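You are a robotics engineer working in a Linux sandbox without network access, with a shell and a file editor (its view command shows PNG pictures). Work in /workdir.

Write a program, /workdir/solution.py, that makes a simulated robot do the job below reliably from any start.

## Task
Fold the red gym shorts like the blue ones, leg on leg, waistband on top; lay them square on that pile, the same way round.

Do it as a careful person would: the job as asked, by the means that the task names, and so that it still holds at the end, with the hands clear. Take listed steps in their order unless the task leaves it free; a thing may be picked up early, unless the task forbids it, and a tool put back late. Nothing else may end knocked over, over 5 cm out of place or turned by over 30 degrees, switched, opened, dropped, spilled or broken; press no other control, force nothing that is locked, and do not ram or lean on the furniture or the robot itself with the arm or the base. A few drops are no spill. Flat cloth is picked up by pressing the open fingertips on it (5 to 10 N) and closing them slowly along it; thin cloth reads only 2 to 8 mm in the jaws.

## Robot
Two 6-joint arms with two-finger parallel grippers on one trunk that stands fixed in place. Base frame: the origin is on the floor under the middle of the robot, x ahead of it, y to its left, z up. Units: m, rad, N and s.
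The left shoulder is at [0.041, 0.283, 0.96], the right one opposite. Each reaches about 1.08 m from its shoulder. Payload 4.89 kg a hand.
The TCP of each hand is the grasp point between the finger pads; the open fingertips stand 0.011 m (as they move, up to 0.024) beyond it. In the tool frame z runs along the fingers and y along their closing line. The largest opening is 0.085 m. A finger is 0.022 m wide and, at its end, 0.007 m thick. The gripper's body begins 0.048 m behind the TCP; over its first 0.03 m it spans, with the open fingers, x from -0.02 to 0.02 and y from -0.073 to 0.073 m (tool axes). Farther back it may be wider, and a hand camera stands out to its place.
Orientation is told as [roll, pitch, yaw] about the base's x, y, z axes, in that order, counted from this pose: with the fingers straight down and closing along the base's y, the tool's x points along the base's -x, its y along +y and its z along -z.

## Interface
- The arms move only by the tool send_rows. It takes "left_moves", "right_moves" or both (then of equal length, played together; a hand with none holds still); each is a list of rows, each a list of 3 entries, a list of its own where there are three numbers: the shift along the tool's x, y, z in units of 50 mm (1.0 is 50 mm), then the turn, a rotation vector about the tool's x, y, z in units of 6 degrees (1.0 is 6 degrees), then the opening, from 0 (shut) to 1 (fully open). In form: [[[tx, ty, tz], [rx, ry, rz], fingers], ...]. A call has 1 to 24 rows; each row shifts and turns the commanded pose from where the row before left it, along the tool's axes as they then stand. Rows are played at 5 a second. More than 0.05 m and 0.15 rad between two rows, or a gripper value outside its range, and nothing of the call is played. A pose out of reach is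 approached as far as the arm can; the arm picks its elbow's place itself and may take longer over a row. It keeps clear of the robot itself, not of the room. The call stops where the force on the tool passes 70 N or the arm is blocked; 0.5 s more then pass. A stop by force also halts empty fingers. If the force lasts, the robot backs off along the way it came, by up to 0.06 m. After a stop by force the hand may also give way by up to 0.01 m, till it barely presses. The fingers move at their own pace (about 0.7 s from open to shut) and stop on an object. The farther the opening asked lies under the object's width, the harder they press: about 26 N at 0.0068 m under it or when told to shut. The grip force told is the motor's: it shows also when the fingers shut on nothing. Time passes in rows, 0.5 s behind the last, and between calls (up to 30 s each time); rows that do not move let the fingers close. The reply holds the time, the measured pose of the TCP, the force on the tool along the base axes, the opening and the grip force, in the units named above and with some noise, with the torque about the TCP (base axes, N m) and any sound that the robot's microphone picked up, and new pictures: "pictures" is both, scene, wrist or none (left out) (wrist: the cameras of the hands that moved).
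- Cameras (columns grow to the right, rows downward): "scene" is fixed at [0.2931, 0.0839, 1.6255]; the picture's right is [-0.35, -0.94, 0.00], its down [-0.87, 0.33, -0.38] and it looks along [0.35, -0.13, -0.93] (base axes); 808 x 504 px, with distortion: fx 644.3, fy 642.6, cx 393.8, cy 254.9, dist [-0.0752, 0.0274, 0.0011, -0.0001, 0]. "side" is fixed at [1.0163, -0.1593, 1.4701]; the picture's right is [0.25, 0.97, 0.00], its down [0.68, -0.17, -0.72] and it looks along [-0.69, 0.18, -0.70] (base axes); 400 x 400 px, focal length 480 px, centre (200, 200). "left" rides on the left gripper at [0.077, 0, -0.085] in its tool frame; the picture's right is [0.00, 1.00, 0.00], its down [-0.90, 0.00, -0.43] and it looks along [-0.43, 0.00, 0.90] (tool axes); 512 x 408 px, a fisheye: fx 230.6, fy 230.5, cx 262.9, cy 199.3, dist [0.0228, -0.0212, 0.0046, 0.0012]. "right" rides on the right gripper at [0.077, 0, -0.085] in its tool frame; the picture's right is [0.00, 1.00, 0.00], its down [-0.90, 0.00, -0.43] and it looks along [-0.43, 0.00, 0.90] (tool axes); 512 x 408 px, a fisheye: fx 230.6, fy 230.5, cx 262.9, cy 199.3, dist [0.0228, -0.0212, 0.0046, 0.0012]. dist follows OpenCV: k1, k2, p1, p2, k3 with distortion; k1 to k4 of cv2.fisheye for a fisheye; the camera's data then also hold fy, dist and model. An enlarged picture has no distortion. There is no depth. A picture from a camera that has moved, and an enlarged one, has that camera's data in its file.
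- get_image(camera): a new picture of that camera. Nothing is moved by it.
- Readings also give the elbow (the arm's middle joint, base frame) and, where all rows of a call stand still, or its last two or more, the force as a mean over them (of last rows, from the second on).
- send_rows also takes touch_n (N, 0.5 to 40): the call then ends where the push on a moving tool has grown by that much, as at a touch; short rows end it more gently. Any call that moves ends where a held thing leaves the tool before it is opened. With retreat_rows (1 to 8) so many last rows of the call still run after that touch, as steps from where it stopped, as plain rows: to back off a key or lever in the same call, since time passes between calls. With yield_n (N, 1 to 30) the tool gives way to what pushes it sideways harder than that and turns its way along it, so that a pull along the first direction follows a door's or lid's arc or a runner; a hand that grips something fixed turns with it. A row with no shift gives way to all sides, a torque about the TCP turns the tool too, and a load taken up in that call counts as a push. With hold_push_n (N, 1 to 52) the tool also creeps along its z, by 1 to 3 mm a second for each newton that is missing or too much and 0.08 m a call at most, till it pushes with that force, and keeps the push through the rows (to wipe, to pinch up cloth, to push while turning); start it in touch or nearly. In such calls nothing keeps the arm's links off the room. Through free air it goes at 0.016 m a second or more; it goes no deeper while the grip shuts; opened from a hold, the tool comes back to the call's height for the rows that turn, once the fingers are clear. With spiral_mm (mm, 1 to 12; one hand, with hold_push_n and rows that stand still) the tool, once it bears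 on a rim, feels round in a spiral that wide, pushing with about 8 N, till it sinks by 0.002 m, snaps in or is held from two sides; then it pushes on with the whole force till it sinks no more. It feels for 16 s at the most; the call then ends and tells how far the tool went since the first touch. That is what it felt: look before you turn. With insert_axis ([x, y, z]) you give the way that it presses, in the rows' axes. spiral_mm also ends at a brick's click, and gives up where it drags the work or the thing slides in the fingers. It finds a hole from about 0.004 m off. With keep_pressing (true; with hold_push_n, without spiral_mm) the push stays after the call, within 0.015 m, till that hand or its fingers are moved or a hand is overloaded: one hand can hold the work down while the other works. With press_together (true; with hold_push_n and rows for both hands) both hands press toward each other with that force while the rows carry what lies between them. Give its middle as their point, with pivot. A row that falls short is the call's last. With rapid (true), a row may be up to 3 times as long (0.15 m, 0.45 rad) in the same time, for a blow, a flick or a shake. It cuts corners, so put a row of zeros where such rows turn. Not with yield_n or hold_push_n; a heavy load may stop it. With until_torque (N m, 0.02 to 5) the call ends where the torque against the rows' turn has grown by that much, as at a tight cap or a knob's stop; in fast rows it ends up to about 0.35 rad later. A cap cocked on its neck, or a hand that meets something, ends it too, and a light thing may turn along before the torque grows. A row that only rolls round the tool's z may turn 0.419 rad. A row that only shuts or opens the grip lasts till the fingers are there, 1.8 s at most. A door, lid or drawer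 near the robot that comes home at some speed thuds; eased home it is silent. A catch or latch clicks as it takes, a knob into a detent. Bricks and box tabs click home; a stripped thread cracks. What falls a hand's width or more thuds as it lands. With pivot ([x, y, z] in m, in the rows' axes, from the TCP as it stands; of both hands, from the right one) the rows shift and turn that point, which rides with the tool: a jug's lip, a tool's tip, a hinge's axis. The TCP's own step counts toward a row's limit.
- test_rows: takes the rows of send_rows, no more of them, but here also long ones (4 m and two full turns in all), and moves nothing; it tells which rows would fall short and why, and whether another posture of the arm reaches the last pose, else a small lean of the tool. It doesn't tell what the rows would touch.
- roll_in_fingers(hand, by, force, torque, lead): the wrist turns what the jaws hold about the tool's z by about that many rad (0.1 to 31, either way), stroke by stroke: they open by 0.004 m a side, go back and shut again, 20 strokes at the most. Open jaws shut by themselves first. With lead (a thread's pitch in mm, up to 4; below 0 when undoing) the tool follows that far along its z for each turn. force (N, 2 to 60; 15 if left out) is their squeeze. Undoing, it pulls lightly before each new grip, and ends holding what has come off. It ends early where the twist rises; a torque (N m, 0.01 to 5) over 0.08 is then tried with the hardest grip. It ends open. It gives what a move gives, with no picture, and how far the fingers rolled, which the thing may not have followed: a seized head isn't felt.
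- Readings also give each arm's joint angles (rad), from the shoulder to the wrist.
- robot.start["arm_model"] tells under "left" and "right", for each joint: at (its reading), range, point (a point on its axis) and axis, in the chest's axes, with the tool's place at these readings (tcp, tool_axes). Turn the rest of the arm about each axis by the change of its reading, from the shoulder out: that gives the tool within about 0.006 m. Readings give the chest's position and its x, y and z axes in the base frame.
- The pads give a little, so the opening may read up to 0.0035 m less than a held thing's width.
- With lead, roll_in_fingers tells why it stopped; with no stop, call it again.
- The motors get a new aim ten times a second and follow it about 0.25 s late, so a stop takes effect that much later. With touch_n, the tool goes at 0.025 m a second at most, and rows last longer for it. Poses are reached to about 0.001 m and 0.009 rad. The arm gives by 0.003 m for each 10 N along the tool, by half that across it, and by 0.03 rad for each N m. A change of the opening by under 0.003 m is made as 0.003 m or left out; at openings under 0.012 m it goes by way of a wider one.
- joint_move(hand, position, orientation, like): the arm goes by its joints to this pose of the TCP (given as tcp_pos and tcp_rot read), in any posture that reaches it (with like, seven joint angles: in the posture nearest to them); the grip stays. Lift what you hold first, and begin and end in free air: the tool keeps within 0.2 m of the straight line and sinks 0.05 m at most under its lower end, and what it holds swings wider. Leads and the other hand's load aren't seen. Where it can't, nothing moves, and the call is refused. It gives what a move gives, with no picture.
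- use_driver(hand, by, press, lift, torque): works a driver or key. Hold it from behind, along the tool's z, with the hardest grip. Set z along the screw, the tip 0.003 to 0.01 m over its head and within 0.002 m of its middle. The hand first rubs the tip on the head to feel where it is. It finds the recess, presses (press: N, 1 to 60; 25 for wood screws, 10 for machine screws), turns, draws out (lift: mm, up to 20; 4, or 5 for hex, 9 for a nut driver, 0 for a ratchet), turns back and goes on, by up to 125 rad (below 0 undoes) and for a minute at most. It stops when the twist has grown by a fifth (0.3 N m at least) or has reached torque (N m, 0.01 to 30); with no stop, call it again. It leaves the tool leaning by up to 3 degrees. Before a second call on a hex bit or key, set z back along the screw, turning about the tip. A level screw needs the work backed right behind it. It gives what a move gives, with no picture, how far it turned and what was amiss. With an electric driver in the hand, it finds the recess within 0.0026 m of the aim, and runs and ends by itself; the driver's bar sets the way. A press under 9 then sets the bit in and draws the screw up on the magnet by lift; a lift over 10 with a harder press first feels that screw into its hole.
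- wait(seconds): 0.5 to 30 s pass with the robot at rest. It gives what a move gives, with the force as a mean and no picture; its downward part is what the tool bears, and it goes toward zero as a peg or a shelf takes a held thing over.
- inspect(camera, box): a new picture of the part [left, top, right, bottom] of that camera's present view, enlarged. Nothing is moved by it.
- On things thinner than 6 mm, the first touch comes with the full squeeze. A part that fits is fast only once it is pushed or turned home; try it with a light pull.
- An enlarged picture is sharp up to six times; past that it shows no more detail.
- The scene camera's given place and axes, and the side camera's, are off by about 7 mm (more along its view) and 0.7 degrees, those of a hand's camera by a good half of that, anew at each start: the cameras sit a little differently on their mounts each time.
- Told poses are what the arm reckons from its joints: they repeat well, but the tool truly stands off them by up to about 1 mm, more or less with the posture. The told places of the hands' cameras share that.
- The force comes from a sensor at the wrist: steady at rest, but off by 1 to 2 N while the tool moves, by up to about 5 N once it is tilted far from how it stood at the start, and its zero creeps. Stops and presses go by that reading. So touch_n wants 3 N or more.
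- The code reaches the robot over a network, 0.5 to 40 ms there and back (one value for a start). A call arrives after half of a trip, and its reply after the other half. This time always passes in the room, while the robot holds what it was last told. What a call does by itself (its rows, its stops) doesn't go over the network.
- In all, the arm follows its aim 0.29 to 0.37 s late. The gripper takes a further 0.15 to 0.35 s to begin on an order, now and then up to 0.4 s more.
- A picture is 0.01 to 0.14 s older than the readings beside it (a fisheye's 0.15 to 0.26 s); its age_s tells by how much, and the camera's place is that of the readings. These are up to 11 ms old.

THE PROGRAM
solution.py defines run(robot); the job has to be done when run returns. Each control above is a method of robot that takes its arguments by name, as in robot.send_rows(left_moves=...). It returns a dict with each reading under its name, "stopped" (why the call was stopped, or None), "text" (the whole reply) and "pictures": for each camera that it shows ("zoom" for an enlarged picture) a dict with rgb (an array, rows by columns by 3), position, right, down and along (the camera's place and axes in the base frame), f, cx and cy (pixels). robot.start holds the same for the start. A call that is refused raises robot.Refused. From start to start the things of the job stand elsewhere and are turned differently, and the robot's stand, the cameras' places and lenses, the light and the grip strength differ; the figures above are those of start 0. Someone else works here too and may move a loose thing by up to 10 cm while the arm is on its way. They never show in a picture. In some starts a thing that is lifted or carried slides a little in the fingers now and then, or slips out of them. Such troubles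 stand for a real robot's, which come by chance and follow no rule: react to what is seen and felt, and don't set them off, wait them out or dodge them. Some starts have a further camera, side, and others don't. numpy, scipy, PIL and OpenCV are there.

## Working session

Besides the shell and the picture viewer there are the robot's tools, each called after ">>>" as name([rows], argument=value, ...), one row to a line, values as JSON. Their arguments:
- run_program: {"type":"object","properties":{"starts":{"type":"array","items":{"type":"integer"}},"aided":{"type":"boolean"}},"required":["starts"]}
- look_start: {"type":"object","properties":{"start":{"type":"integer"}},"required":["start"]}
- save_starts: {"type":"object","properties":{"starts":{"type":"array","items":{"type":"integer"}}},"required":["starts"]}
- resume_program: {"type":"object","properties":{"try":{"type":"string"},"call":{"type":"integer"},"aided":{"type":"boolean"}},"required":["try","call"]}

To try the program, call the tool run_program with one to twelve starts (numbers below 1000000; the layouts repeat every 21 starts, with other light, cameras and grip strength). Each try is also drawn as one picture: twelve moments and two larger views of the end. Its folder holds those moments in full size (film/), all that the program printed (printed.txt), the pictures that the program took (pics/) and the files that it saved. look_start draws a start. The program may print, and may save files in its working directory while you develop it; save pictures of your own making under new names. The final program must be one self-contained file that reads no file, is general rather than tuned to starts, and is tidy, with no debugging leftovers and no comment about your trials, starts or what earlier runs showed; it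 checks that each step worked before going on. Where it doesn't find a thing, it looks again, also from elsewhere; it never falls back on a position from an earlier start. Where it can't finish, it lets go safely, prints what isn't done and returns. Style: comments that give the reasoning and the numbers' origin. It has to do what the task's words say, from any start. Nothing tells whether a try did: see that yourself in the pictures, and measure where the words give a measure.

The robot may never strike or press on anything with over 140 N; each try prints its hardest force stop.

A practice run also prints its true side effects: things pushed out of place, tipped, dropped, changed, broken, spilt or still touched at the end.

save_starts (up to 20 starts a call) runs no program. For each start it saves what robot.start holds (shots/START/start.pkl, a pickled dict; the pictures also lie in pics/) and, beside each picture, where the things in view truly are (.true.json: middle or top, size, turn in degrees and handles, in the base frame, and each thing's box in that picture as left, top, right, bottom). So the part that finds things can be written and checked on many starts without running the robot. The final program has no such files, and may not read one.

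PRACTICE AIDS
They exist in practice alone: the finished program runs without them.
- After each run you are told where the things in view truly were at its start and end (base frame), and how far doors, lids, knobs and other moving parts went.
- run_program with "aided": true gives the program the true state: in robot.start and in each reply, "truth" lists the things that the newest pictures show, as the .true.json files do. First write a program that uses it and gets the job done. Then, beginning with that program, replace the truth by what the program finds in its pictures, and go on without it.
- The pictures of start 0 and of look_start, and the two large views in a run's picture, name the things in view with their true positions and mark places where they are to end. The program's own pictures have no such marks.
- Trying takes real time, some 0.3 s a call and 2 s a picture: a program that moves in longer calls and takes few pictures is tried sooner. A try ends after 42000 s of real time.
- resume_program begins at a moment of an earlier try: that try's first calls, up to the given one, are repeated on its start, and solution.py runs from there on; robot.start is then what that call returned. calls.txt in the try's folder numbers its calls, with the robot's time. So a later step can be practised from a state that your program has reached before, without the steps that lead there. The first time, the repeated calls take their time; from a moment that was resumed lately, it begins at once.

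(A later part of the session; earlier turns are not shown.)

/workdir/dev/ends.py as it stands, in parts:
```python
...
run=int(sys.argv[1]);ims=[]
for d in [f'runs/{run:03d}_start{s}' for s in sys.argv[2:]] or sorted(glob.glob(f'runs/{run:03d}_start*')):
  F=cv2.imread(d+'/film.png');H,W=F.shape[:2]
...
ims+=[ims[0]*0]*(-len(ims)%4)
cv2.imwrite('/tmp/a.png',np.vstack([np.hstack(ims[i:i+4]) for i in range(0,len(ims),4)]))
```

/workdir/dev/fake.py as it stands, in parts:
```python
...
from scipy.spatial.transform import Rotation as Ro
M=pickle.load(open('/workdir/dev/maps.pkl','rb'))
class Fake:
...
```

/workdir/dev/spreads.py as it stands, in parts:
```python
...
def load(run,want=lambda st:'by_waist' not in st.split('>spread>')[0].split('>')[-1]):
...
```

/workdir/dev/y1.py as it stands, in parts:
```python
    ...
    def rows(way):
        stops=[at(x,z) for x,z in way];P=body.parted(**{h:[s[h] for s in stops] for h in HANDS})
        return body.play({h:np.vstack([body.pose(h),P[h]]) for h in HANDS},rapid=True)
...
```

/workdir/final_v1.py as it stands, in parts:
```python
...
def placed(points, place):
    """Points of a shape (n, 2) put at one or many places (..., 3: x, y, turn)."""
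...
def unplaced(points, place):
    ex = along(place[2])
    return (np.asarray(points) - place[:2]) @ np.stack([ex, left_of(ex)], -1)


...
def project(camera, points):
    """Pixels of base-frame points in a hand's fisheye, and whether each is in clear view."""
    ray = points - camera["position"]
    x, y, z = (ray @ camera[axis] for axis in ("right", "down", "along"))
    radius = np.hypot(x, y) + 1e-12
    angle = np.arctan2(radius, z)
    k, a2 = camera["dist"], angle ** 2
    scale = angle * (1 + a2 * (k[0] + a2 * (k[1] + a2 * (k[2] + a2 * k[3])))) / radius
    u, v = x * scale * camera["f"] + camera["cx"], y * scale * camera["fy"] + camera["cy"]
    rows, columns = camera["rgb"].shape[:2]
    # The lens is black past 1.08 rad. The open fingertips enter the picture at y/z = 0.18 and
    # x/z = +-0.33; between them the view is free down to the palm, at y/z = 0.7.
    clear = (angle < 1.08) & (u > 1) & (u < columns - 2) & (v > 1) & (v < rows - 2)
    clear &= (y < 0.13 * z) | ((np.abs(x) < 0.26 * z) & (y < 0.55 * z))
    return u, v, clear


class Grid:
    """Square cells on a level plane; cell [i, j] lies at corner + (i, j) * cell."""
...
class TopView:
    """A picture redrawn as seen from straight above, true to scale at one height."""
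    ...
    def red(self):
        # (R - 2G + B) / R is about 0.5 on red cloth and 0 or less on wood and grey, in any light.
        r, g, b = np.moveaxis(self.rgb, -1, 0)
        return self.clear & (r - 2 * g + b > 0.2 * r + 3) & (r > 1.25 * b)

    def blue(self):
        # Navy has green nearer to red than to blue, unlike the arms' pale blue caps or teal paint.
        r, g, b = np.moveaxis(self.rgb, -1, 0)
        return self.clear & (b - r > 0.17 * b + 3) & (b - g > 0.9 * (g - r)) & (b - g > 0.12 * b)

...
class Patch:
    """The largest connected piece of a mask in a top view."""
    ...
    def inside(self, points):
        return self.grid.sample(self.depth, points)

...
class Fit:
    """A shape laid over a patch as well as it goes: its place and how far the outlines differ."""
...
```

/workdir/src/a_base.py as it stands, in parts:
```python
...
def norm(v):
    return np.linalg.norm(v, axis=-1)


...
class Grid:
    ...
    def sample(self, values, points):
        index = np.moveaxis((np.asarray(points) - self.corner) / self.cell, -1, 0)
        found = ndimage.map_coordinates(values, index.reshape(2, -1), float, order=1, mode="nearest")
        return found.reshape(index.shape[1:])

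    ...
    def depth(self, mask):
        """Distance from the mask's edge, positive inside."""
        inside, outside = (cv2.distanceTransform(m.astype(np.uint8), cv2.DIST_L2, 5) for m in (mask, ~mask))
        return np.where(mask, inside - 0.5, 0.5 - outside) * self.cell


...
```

```bash
cd /workdir; cat > dev/tops.py <<'EOF'
# tops.py run [starts]: top views in the pile's frame: last bare blue, red just laid, red at the very end
import cv2,glob,json,sys,numpy as np
sys.path.insert(0,'/workdir')
import final_v1 as S
from PIL import Image
def cam(p):
    c=json.load(open(p[:-4]+'.json'));c={k:(np.array(v) if isinstance(v,list) else v) for k,v in c.items()};c['rgb']=np.array(Image.open(p).convert('RGB'));return c
def draw(c,place,side,z,W=360):
    xs=np.linspace(0.07,-0.335,W);ys=np.linspace(0.149*side+0.2025,0.149*side-0.2025,W)
    P=S.placed(np.stack(np.meshgrid(xs,ys,indexing='ij'),-1).reshape(-1,2),place).reshape(W,W,2)
    u,v,_=S.project(c,np.dstack([P,np.full((W,W),z)]))
    return cv2.remap(c['rgb'],u.astype(np.float32),v.astype(np.float32),cv2.INTER_CUBIC)[...,::-1].copy(),lambda q:np.c_[(0.149*side+0.2025-q[:,1]),(0.07-q[:,0])]/0.405*(W-1)
run=int(sys.argv[1]);ims=[]
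for d in [f'runs/{run:03d}_start{s}' for s in sys.argv[2:]] or sorted(glob.glob(f'runs/{run:03d}_start*')):
    ps=[p for p in sorted(glob.glob(d+'/pics/*.png')) if 'left' in p or 'right' in p][::-1]
    reds=[];blue=None
    for p in ps[:14]:
        c=cam(p);m=c['position'][:2]+c['along'][:2]*(c['position'][2]-0.78)/-c['along'][2]
        g=S.Grid(m,0.6,0.002)
        v=S.TopView(c,g,0.786);b=S.Patch(v,v.blue())
        if b.area>0.055 and b.area<0.085 and b.whole:
            f={s:S.Fit(b,S.FOLDED*[1,s]) for s in(1,-1)};side=min(f,key=lambda s:f[s].mean)
            if f[side].mean<0.008: blue=(c,b,f[side].place,side,p);break
        v=S.TopView(c,g,0.798);r=S.Patch(v,v.red())
        if r.area>0.05 and r.whole: reds.append((c,r,p))
    if blue is None or not reds: print(d,'no');continue
    c,b,place,side,p=blue;bo=S.unplaced(b.outline,place)
    out=[]
    if '-b' in sys.argv or len(sys.argv)>2:
        im,px=draw(c,place,side,0.786);out.append(np.clip(im*1.6,0,255).astype(np.uint8))
    c2,r,p2=reds[-1];im,px=draw(c2,place,side,0.798);cv2.polylines(im,[np.int32(px(bo)*16)],True,(255,255,0),1,cv2.LINE_AA,4);out.append(im)
    ro=S.unplaced(r.outline,place);bey=np.r_[bo.min(0)-ro.min(0),ro.max(0)-bo.max(0)]
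    print(d[-4:],p[-14:],p2[-14:],len(reds),'beyond fold,y-,waist,y+',(bey*1000).round(),'max out %.0f, max in %.0f'%(-b.inside(r.outline).min()*1000,-r.inside(b.outline).min()*1000))
    if len(sys.argv)>2:
        c3,r3,_=reds[0];f=S.Fit(r3,S.FOLDED*[1,side]);out.append(draw(c3,f.place,side,0.798)[0])
    for im in out: cv2.putText(im,d.split('start')[1],(4,16),0,0.6,(0,255,0),2)
    ims+=out
n=3 if len(sys.argv)>2 else 4
ims+=[ims[0]*0]*(-len(ims)%n)
cv2.imwrite('/tmp/a.png',np.vstack([np.hstack(ims[i:i+n]) for i in range(0,len(ims),n)]))
EOF
python3 dev/tops.py 22
```

```text
1008 s/187_left.png s/189_left.png 5 beyond fold,y-,waist,y+ [ 112. -351.   49.  401.] max out 401, max in 407
1009 s/641_left.png s/651_left.png 2 beyond fold,y-,waist,y+ [-4. -8. 17.  3.] max out 17, max in 19
1010 s/609_left.png s/611_left.png 3 beyond fold,y-,waist,y+ [ 196. -337.  -10.  287.] max out 315, max in 350
1011 s/212_left.png /214_right.png 2 beyond fold,y-,waist,y+ [ 204. -372.  -60.  428.] max out 272, max in 392
1012 s/154_left.png s/164_left.png 2 beyond fold,y-,waist,y+ [ 7. 15. 12. -2.] max out 17, max in 14
1013 s/164_left.png /166_right.png 2 beyond fold,y-,waist,y+ [ 197. -396.   29.  339.] max out 369, max in 411
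1014 s/120_left.png /123_right.png 3 beyond fold,y-,waist,y+ [ 116. -448.   58.  452.] max out 254, max in 359
1015 /243_right.png s/245_left.png 3 beyond fold,y-,waist,y+ [ 333. -160. -327.  309.] max out 428, max in 347
1016 s/432_left.png s/434_left.png 2 beyond fold,y-,waist,y+ [ 194. -389.    6.  340.] max out 370, max in 416
1017 s/132_left.png s/134_left.png 3 beyond fold,y-,waist,y+ [ 163. -363.   52.  307.] max out 281, max in 321
1018 s/181_left.png s/183_left.png 3 beyond fold,y-,waist,y+ [ 229. -373.  -25.  319.] max out 370, max in 403
1019 s/125_left.png s/137_left.png 1 beyond fold,y-,waist,y+ [ 6. -1. 11. 12.] max out 14, max in 13
```

View /tmp/a.png

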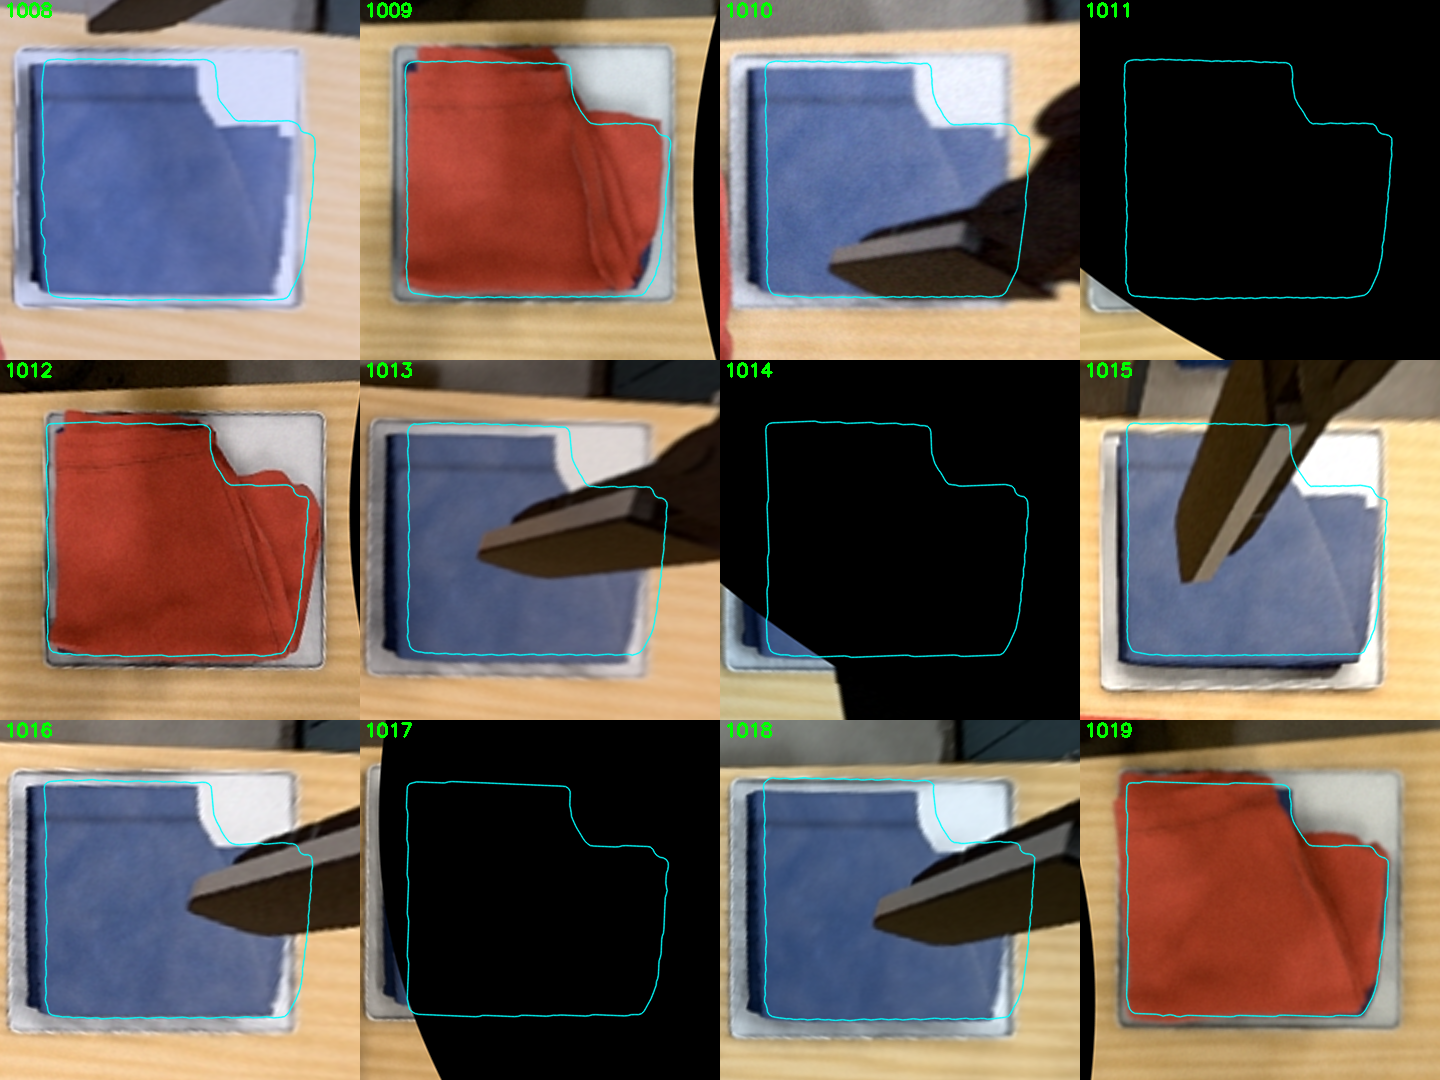

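```bash
cd /workdir; python3 - <<'EOF'
s=open('dev/tops.py').read()
s=s.replace("c['rgb']=np.array(Image.open(p).convert('RGB'));return c","""c['rgb']=np.array(Image.open(p).convert('RGB'))
    c['ax']=np.stack([-0.43*c['along']-0.903*c['down'],c['right'],0.903*c['along']-0.43*c['down']],1);c['position']=c['position']+c['ax']@ERR['left' if 'left' in p else 'right'];return c
ERR={}
def calib(ps):
    for h in('left','right'):
        ERR[h]=np.zeros(3);q=[p for p in ps if h in p][2:]
        for k in range(0,6,2):
            cs=[cam(p) for p in q[k:k+2]]
            if S.norm(cs[0]['position']-cs[1]['position'])>0.04: break
            g=S.Grid(cs[0]['position'][:2],0.4,0.002);vs=[S.TopView(c,g,0.77) for c in cs];both=g.depth(vs[0].clear&vs[1].clear);a,b=(S.Patch(v,v.red()) for v in vs)
            rim=a.outline[g.sample(both,a.outline)>0.03]
            if len(rim)<60: break
            x=S.least_squares(lambda s:b.inside(rim+s),(0.001,0.001),loss='soft_l1',f_scale=0.002).x
            ERR[h][:2]+=np.linalg.solve(cs[0]['ax'][:2,:2]-cs[1]['ax'][:2,:2],x)""")
s=s.replace("    reds=[];blue=None\n","    reds=[];blue=None;calib(ps[::-1])\n")
s=s.replace("c2,r,p2=reds[-1]","c2,r,p2=[x for x in reds if S.norm(x[1].middle-b.middle)<0.05][-1]")
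open('dev/tops.py','w').write(s)
EOF
python3 dev/tops.py 22
```

```text
1008 s/187_left.png s/200_left.png 5 beyond fold,y-,waist,y+ [ -7. -11.  10.  -1.] max out 10, max in 13Traceback (most recent call last):
  File "/workdir/dev/tops.py", line 29, in <module>
    reds=[];blue=None;calib(ps[::-1])
                      ~~~~~^^^^^^^^^^
  File "/workdir/dev/tops.py", line 17, in calib
    rim=a.outline[g.sample(both,a.outline)>0.03]
        ^^^^^^^^^
AttributeError: 'Patch' object has no attribute 'outline'
```

View /tmp/a.png

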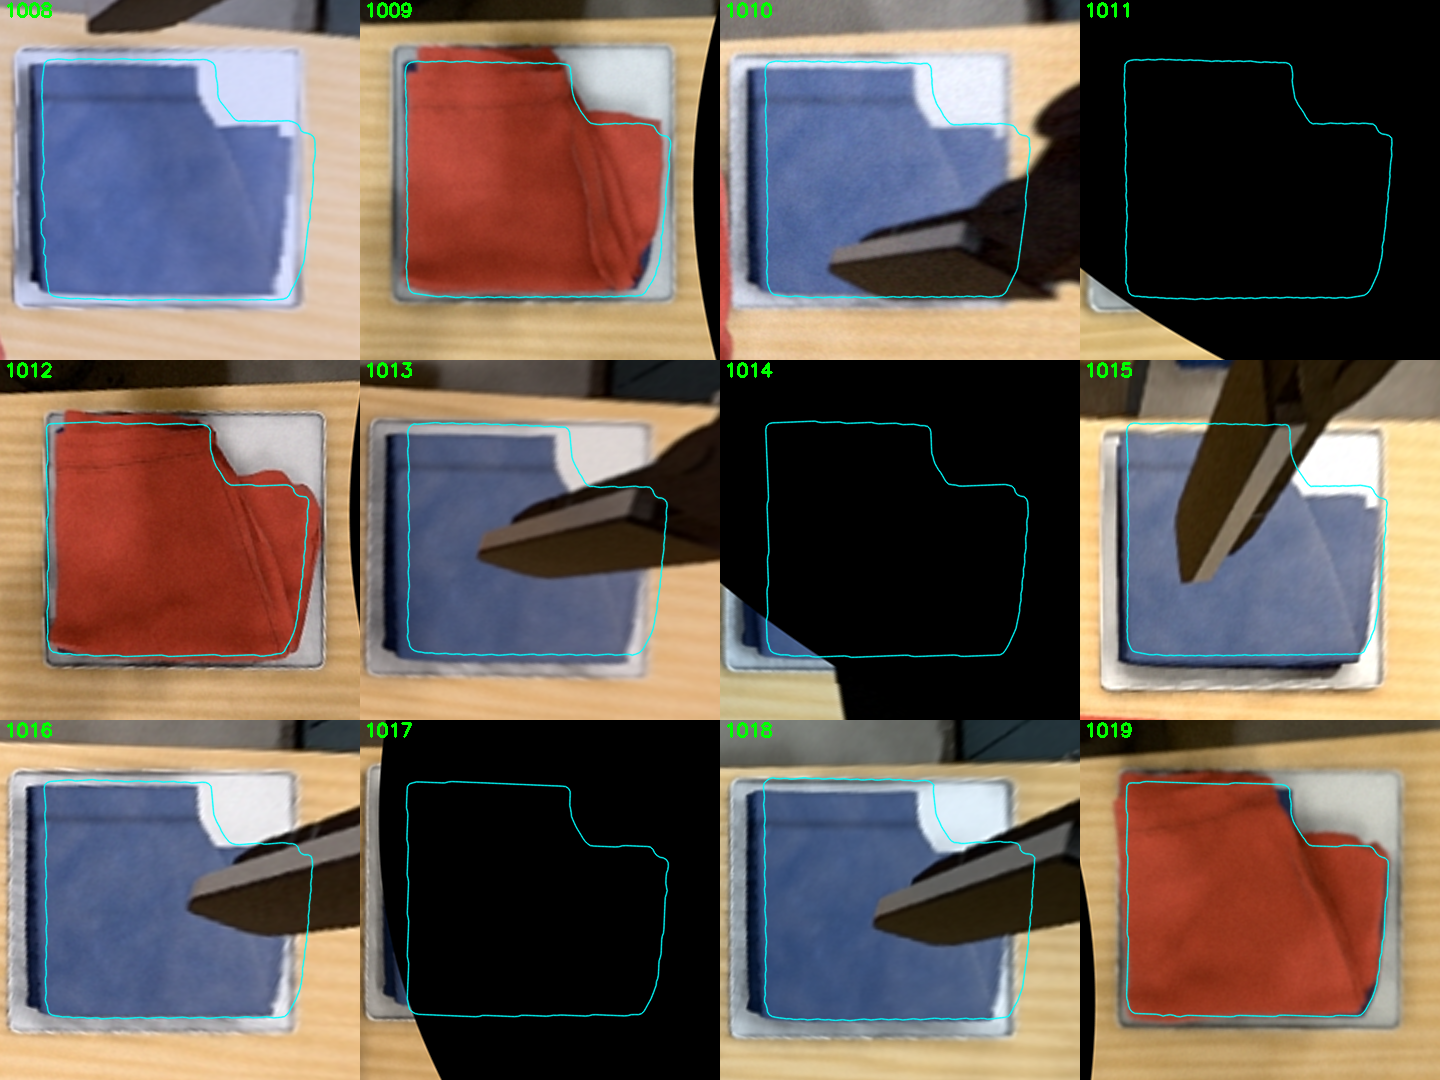

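```bash
cd /workdir; sed -i 's/^            rim=a.outline/            if min(a.area,b.area)<0.005: break\n            rim=a.outline/; s/g=S.Grid(cs\[0\]\[.position.\]\[:2\],0.4,0.002)/g=S.Grid(cs[0]["position"][:2],0.5,0.002)/' dev/tops.py; python3 dev/tops.py 22
```

```text
1008 s/187_left.png s/200_left.png 5 beyond fold,y-,waist,y+ [ -7. -11.  10.  -1.] max out 10, max in 13Traceback (most recent call last):
  File "/workdir/dev/tops.py", line 45, in <module>
    c2,r,p2=[x for x in reds if S.norm(x[1].middle-b.middle)<0.05][-1];im,px=draw(c2,place,side,0.798);cv2.polylines(im,[np.int32(px(bo)*16)],True,(255,255,0),1,cv2.LINE_AA,4);out.append(im)
            ~~~~~~~~~~~~~~~~~~~~~~~~~~~~~~~~~~~~~~~~~~~~~~~~~~~~~~^^^^
IndexError: list index out of range
```

View /tmp/a.png

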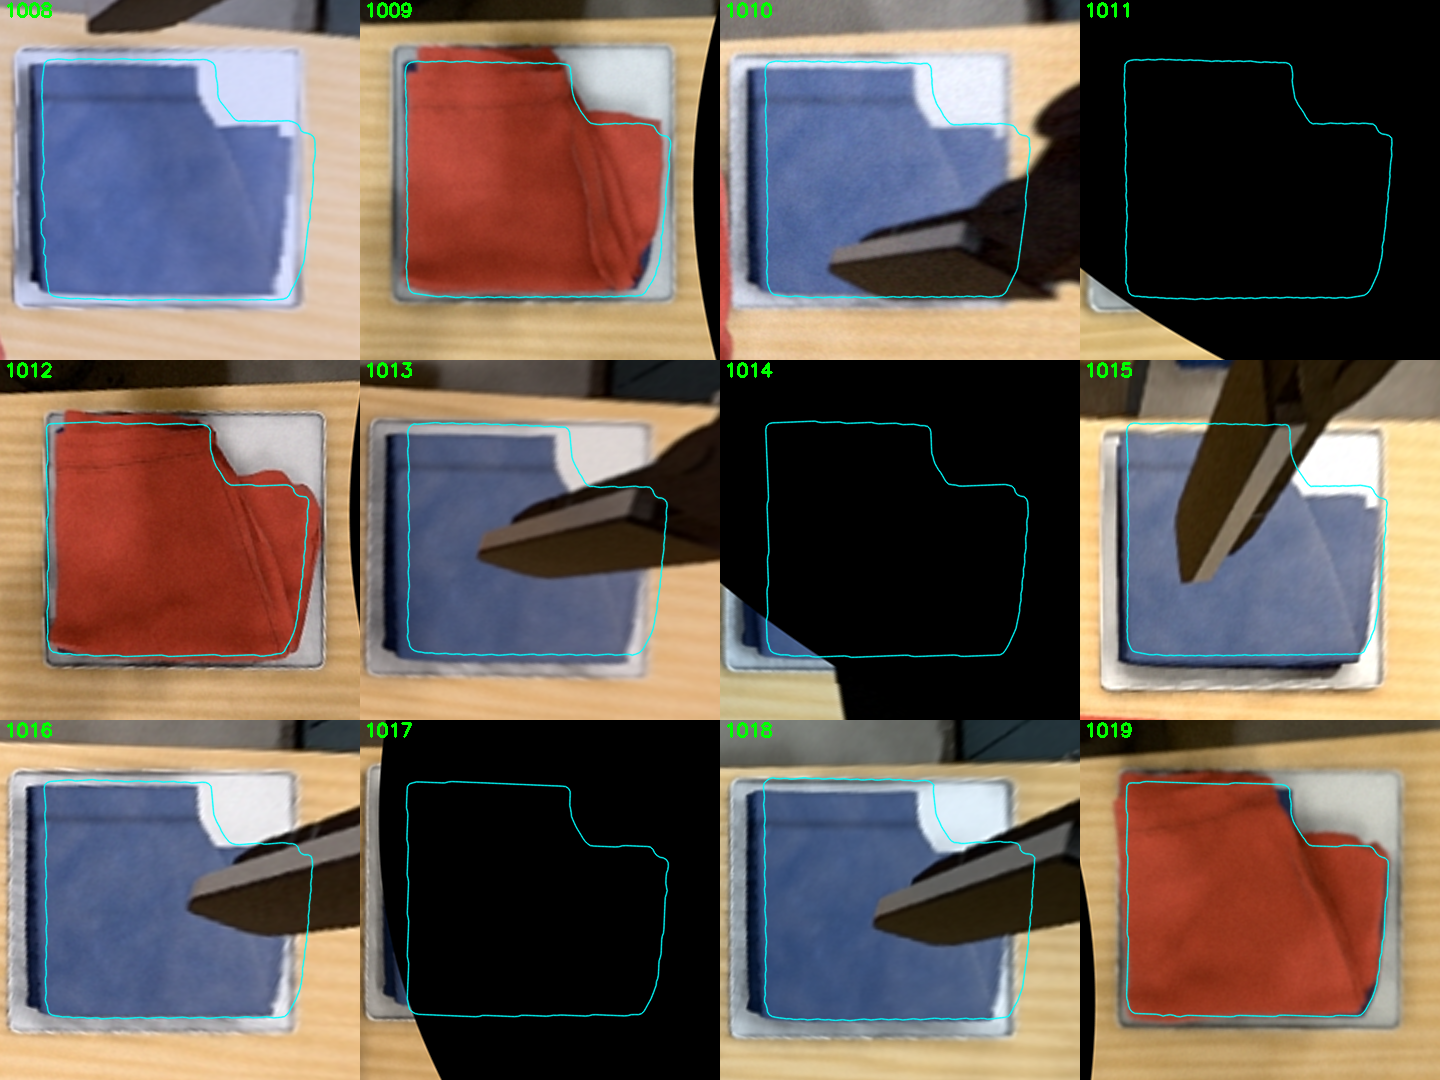

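```bash
cd /workdir; sed -i "s/>0.04: break/>0.04 or cs[0]['right']@cs[1]['right']>-0.5: break/; s/for k in range(0,6,2):/for k in range(0,4,2):/; s/calib(ps\[::-1\])/calib(ps[::-1]);print({h:(e*1000).round(1) for h,e in ERR.items()})/" dev/tops.py; python3 dev/tops.py 22;  ls runs/022_start1009/pics | grep png | head -16 | tr '\n' ' '
```

```text
{'left': array([1., 3., 0.]), 'right': array([-1.6, -0.7,  0. ])}
1008 s/187_left.png s/200_left.png 5 beyond fold,y-,waist,y+ [ -7. -11.  10.  -1.] max out 10, max in 13
{'left': array([ 4.6, -3.1,  0. ]), 'right': array([-4.3,  1.7,  0. ])}
1009 s/641_left.png s/651_left.png 2 beyond fold,y-,waist,y+ [-2. -1. 15. -4.] max out 15, max in 13
{'left': array([-2.2, -2.8,  0. ]), 'right': array([0.1, 3.3, 0. ])}
1010 s/609_left.png s/622_left.png 3 beyond fold,y-,waist,y+ [ 7. -8. 15. -2.] max out 15, max in 17
{'left': array([-5.5,  0.5,  0. ]), 'right': array([-0.3,  3.7,  0. ])}
1011 s/212_left.png s/224_left.png 2 beyond fold,y-,waist,y+ [ 7. -4.  2.  5.] max out 8, max in 9
{'left': array([-4.3,  3.6,  0. ]), 'right': array([ 1.9, -0.1,  0. ])}
1012 s/154_left.png s/164_left.png 2 beyond fold,y-,waist,y+ [ 6.  7. 13.  5.] max out 17, max in 8
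{'left': array([-1.9,  2. ,  0. ]), 'right': array([0.6, 5.1, 0. ])}
1013 s/164_left.png s/177_left.png 2 beyond fold,y-,waist,y+ [ 6. 12. 10. -3.] max out 24, max in 9
{'left': array([-2.7,  1.2,  0. ]), 'right': array([-0.5, -4.7,  0. ])}
1014 s/120_left.png s/133_left.png 3 beyond fold,y-,waist,y+ [ 5.  1.  4. 11.] max out 11, max in 7
{'left': array([2.1, 1.5, 0. ]), 'right': array([-1.9, -2.2,  0. ])}
1015 /243_right.png /256_right.png 3 beyond fold,y-,waist,y+ [ 2. 13.  9.  8.] max out 25, max in 8
{'left': array([-0.5, -2.9,  0. ]), 'right': array([2.1, 2.9, 0. ])}
1016 s/432_left.png s/444_left.png 2 beyond fold,y-,waist,y+ [ 4.  8. 11. -1.] max out 12, max in 6
{'left': array([0.4, 5.9, 0. ]), 'right': array([-0.7, -4.4,  0. ])}
1017 s/132_left.png s/145_left.png 3 beyond fold,y-,waist,y+ [5. 8. 1. 8.] max out 20, max in 11
{'left': array([-2.7,  1.4,  0. ]), 'right': array([-2.7,  0.7,  0. ])}
1018 s/181_left.png s/195_left.png 3 beyond fold,y-,waist,y+ [  2.   7. -11.   7.] max out 12, max in 25
{'left': array([-0.2,  1.7,  0. ]), 'right': array([3.1, 7.8, 0. ])}
1019 s/125_left.png s/137_left.png 1 beyond fold,y-,waist,y+ [ 4. -2. 14. 14.] max out 17, max in 14
000_left.png 000_right.png 000_scene.png 000_side.png 002_left.png 003_right.png 011_left.png 013_left.png 016_left.png 018_left.png 021_right.png 023_right.png 026_right.png 028_right.png 031_left.png 033_right.png 
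```

View /tmp/a.png

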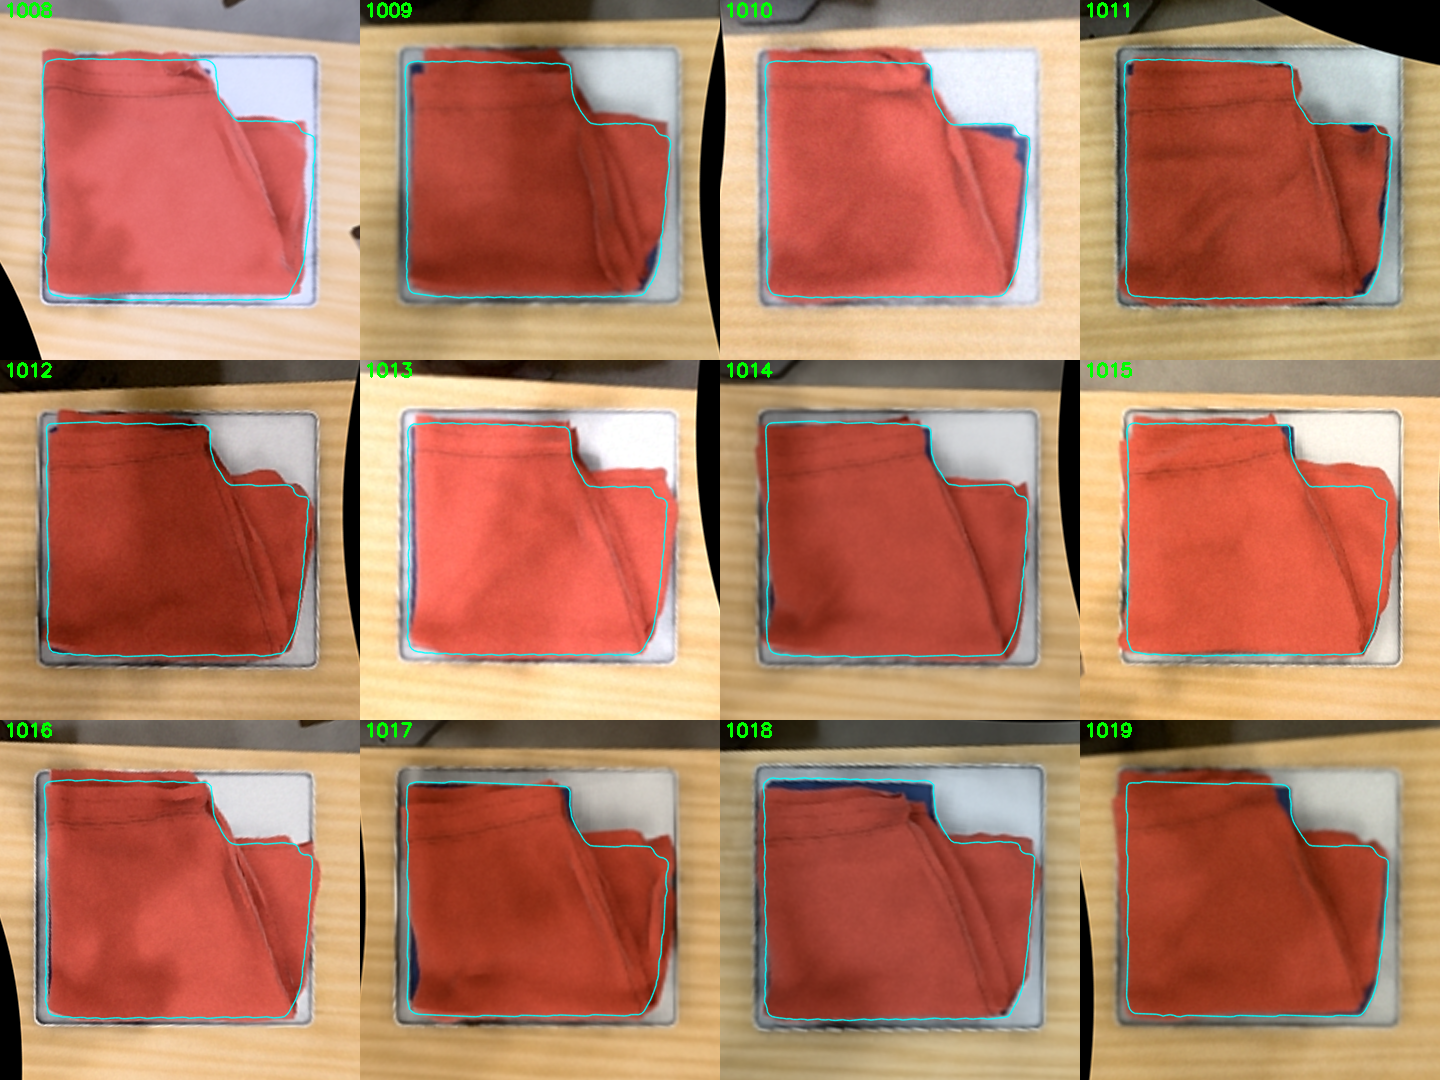

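```bash
cd /workdir; python3 - <<'EOF'
import cv2,glob,numpy as np
for d in sorted(glob.glob('runs/022_*'))[:2]:
    print(cv2.imread(d+'/film.png').shape, cv2.imread(sorted(glob.glob(d+'/film/*'))[-1]).shape)
EOF
```

```text
(1000, 1280, 3) (400, 640, 3)
(1000, 1280, 3) (400, 640, 3)
```

View /workdir/runs/022_start1009/film.png

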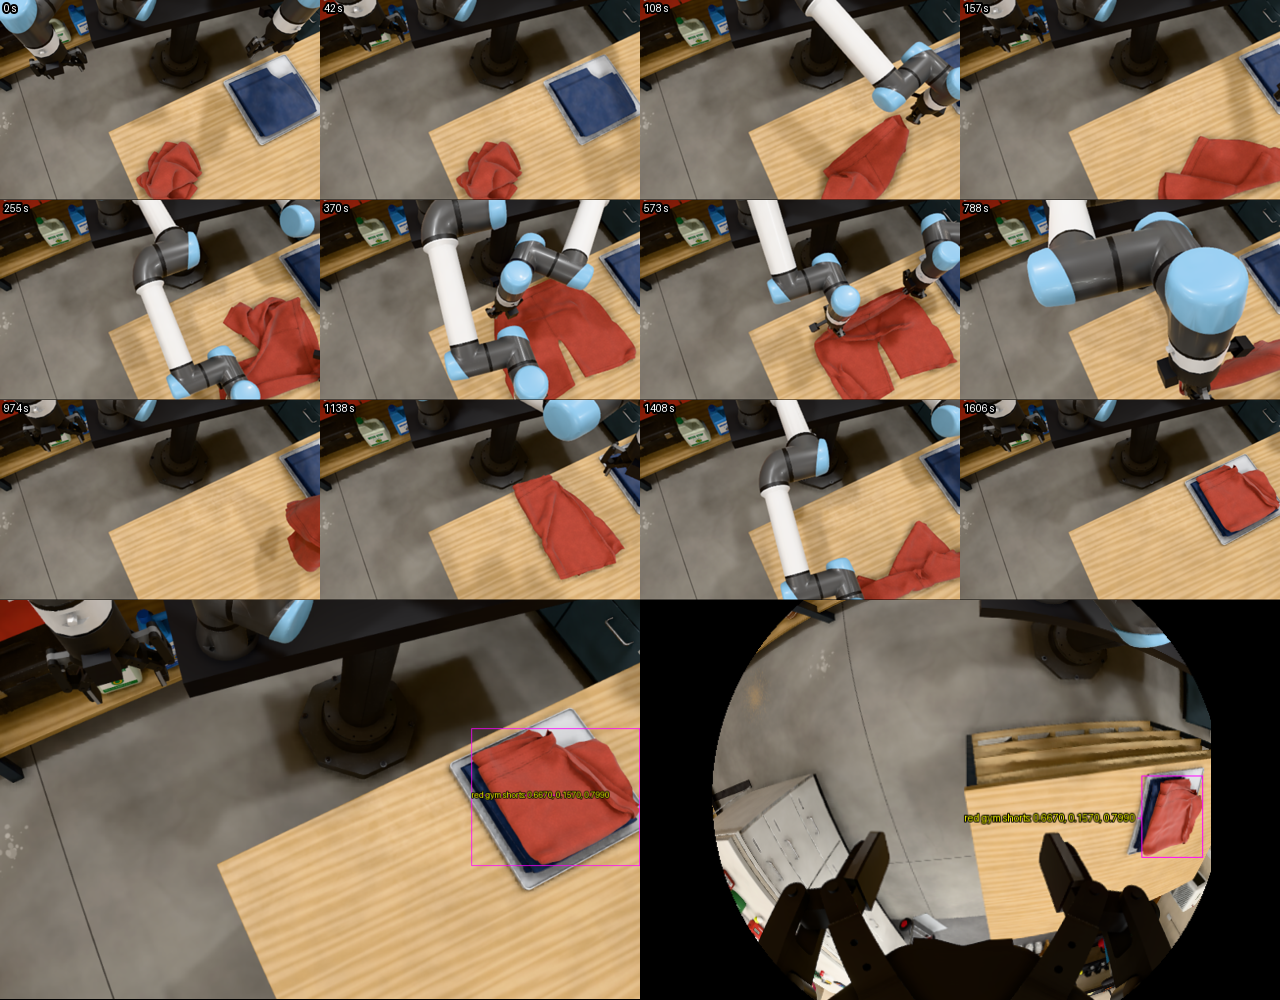

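```bash
cd /workdir; python3 - <<'EOF'
s=open('dev/tops.py').read()
open('dev/pic.py','w').write(s[:s.index('run=int')])
open('dev/legs.py','w').write('''# legs.py run [starts]: open shorts and the result of every leg fold
exec(open('/workdir/dev/pic.py').read())
def dr(c,place,z,x0,x1,y0,y1,res=0.0018):
    xs=np.arange(x0,x1,-res);ys=np.arange(y0,y1,-res)
    P=S.placed(np.stack(np.meshgrid(xs,ys,indexing='ij'),-1).reshape(-1,2),place).reshape(len(xs),len(ys),2)
    u,v,_=S.project(c,np.dstack([P,np.full(P.shape[:2],z)]))
    im=cv2.remap(c['rgb'],u.astype(np.float32),v.astype(np.float32),cv2.INTER_CUBIC).astype(np.float32)
    bl=cv2.GaussianBlur(im,(0,0),4);im=np.clip(im+1.5*(im-bl),0,255).astype(np.uint8)[...,::-1].copy()
    return im,lambda q:np.c_[y0-q[:,1],x0-q[:,0]]/res
def red(c,z=0.756):
    m=c['position'][:2]+c['along'][:2]*(c['position'][2]-z)/-c['along'][2];v=S.TopView(c,S.Grid(m,0.7,0.002),z);return S.Patch(v,v.red())
run=int(sys.argv[1]);ims=[]
for d in [f'runs/{run:03d}_start{s}' for s in sys.argv[2:]] or sorted(glob.glob(f'runs/{run:03d}_start*')):
    ps=[p for p in sorted(glob.glob(d+'/pics/*.png')) if 'left' in p or 'right' in p];calib(ps)
    n=[int(p.split('/')[-1].split('_')[0]) for p in ps]
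    for i in range(5,len(ps)-2):
        if n[i+1]==n[i]+1:
            c0=cam(ps[i-1]);o=S.Fit(red(c0),S.OPEN);c=cam(ps[i+2]);r=red(c);sh=S.HALF*[1,-1]
            f=min((S.Fit(r,sh,np.r_[S.placed((0,y),o.place),o.place[2]]) for y in (0,0.1,0.2)),key=lambda f:f.mean)
            im,px=dr(c,f.place,0.756,0.04,-0.5,0.04,-0.35);cv2.polylines(im,[np.int32(px(sh)*16)],True,(255,255,0),1,cv2.LINE_AA,4)
            cv2.putText(im,'%s %d w%.0f o%.0f p%.0f'%(d[-4:],n[i+2],f.worst*1000,o.worst*1000,100*S.unplaced(f.place[:2],o.place)[1]),(2,12),0,0.42,(0,0,0),1);ims.append(im)
k=7
ims+=[ims[0]*0]*(-len(ims)%k)
cv2.imwrite('/tmp/a.png',np.vstack([np.hstack(ims[i:i+k]) for i in range(0,len(ims),k)]))
''')
EOF
python3 dev/legs.py 22
```

```text
(no output)
```

View /tmp/a.png

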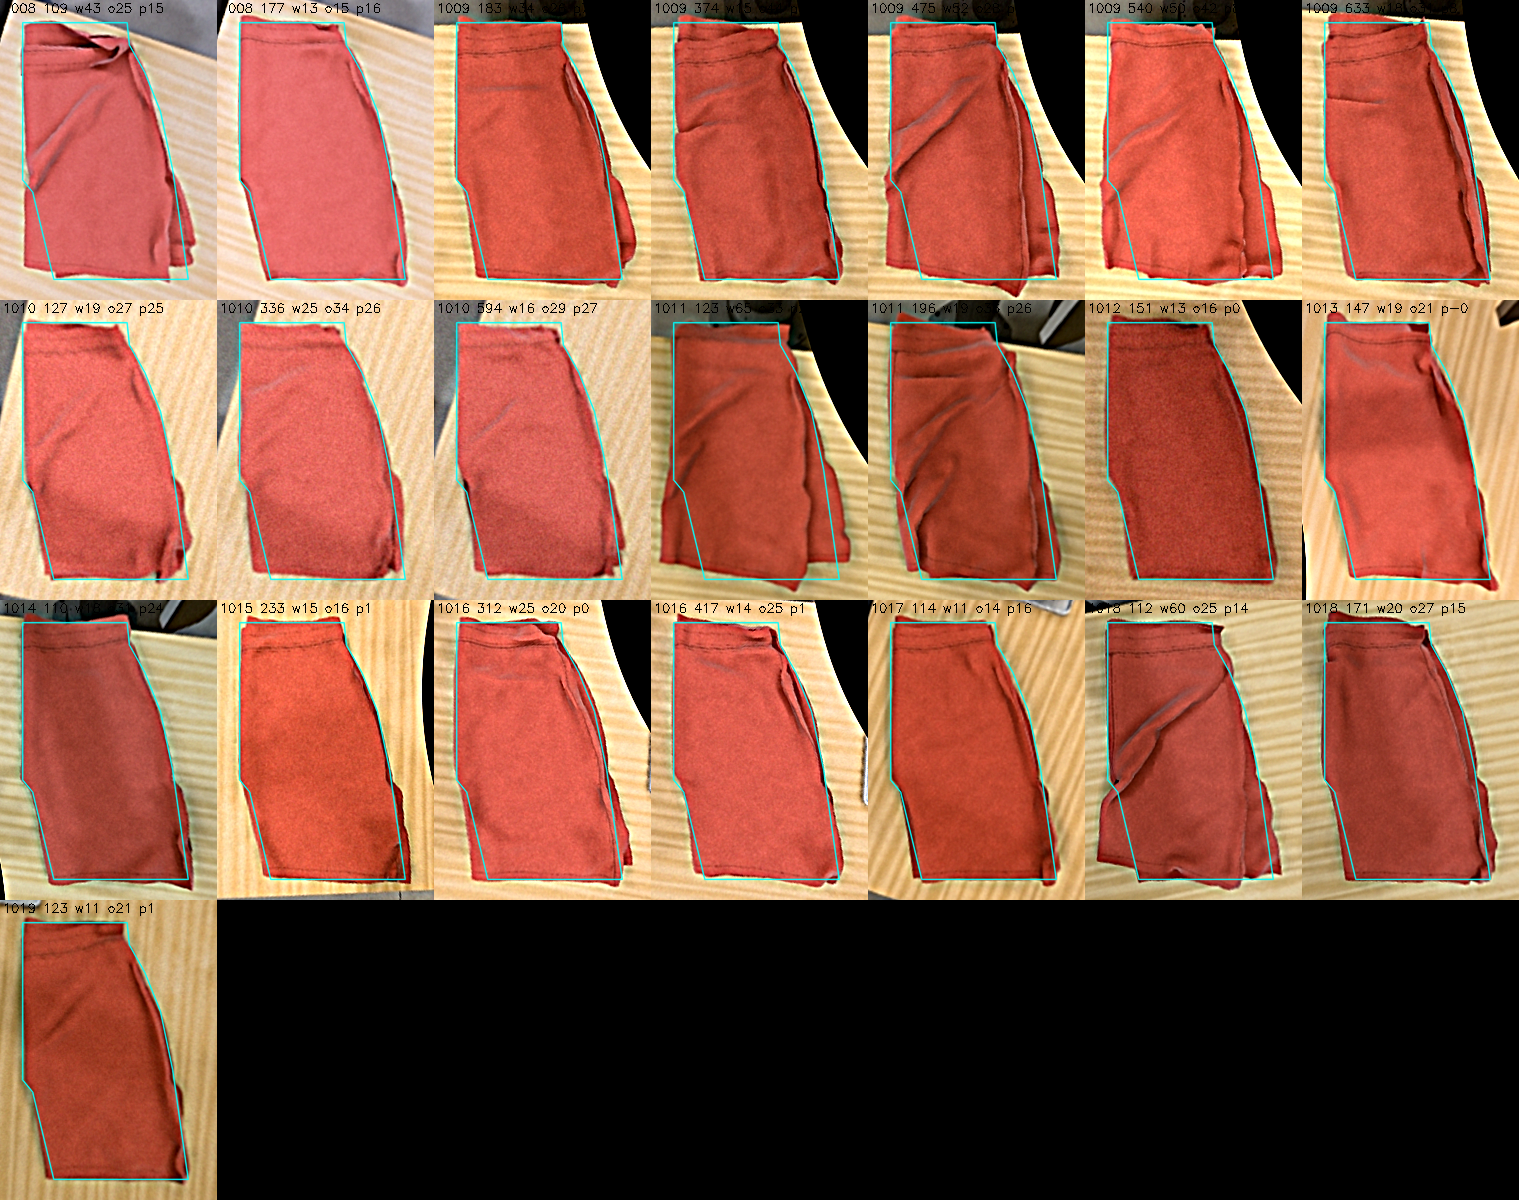

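```bash
cd /workdir; python3 - <<'EOF'
s=open('dev/legs.py').read()
h=s[:s.index('run=int')]
open('dev/pic2.py','w').write(h)
open('dev/legs2.py','w').write('''exec(open('/workdir/dev/pic2.py').read())
run=int(sys.argv[1]);rows=[]
for a in sys.argv[2:]:
    s,k=a.split(':');d=f'runs/{run:03d}_start{s}'
    ps=[p for p in sorted(glob.glob(d+'/pics/*.png')) if 'left' in p or 'right' in p];calib(ps)
    n=[int(p.split('/')[-1].split('_')[0]) for p in ps];i=n.index(int(k))-2
    c0=cam(ps[i-1]);o=S.Fit(red(c0),S.OPEN);c=cam(ps[i+2]);r=red(c);sh=S.HALF*[1,-1]
    f=min((S.Fit(r,sh,np.r_[S.placed((0,y),o.place),o.place[2]]) for y in (0,0.1,0.2)),key=lambda f:f.mean)
    pull=round(S.unplaced(f.place[:2],o.place)[1]/0.08)*0.08;pl=np.r_[S.placed((0,pull),o.place),o.place[2]]
    row=[]
    for q,place,y0 in ((i-1,o.place,0.35),(i,pl,0.15),(i+1,pl,0.15),(i+2,pl,0.15)):
        im,px=dr(cam(ps[q]),place,0.756,0.05,-0.52,y0,-0.37,0.0019);cv2.polylines(im,[np.int32(px(S.OPEN)*16)],True,(255,255,0),1,cv2.LINE_AA,4);row.append(im)
    cv2.putText(row[0],a+' p%.2f'%pull,(2,14),0,0.5,(0,255,0),2);rows.append(np.hstack(row))
cv2.imwrite('/tmp/a.png',np.vstack(rows))
''')
EOF
python3 dev/legs2.py 22 1008:109 1009:475 1009:540 1011:123 1018:112
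```

```text
(no output)
```

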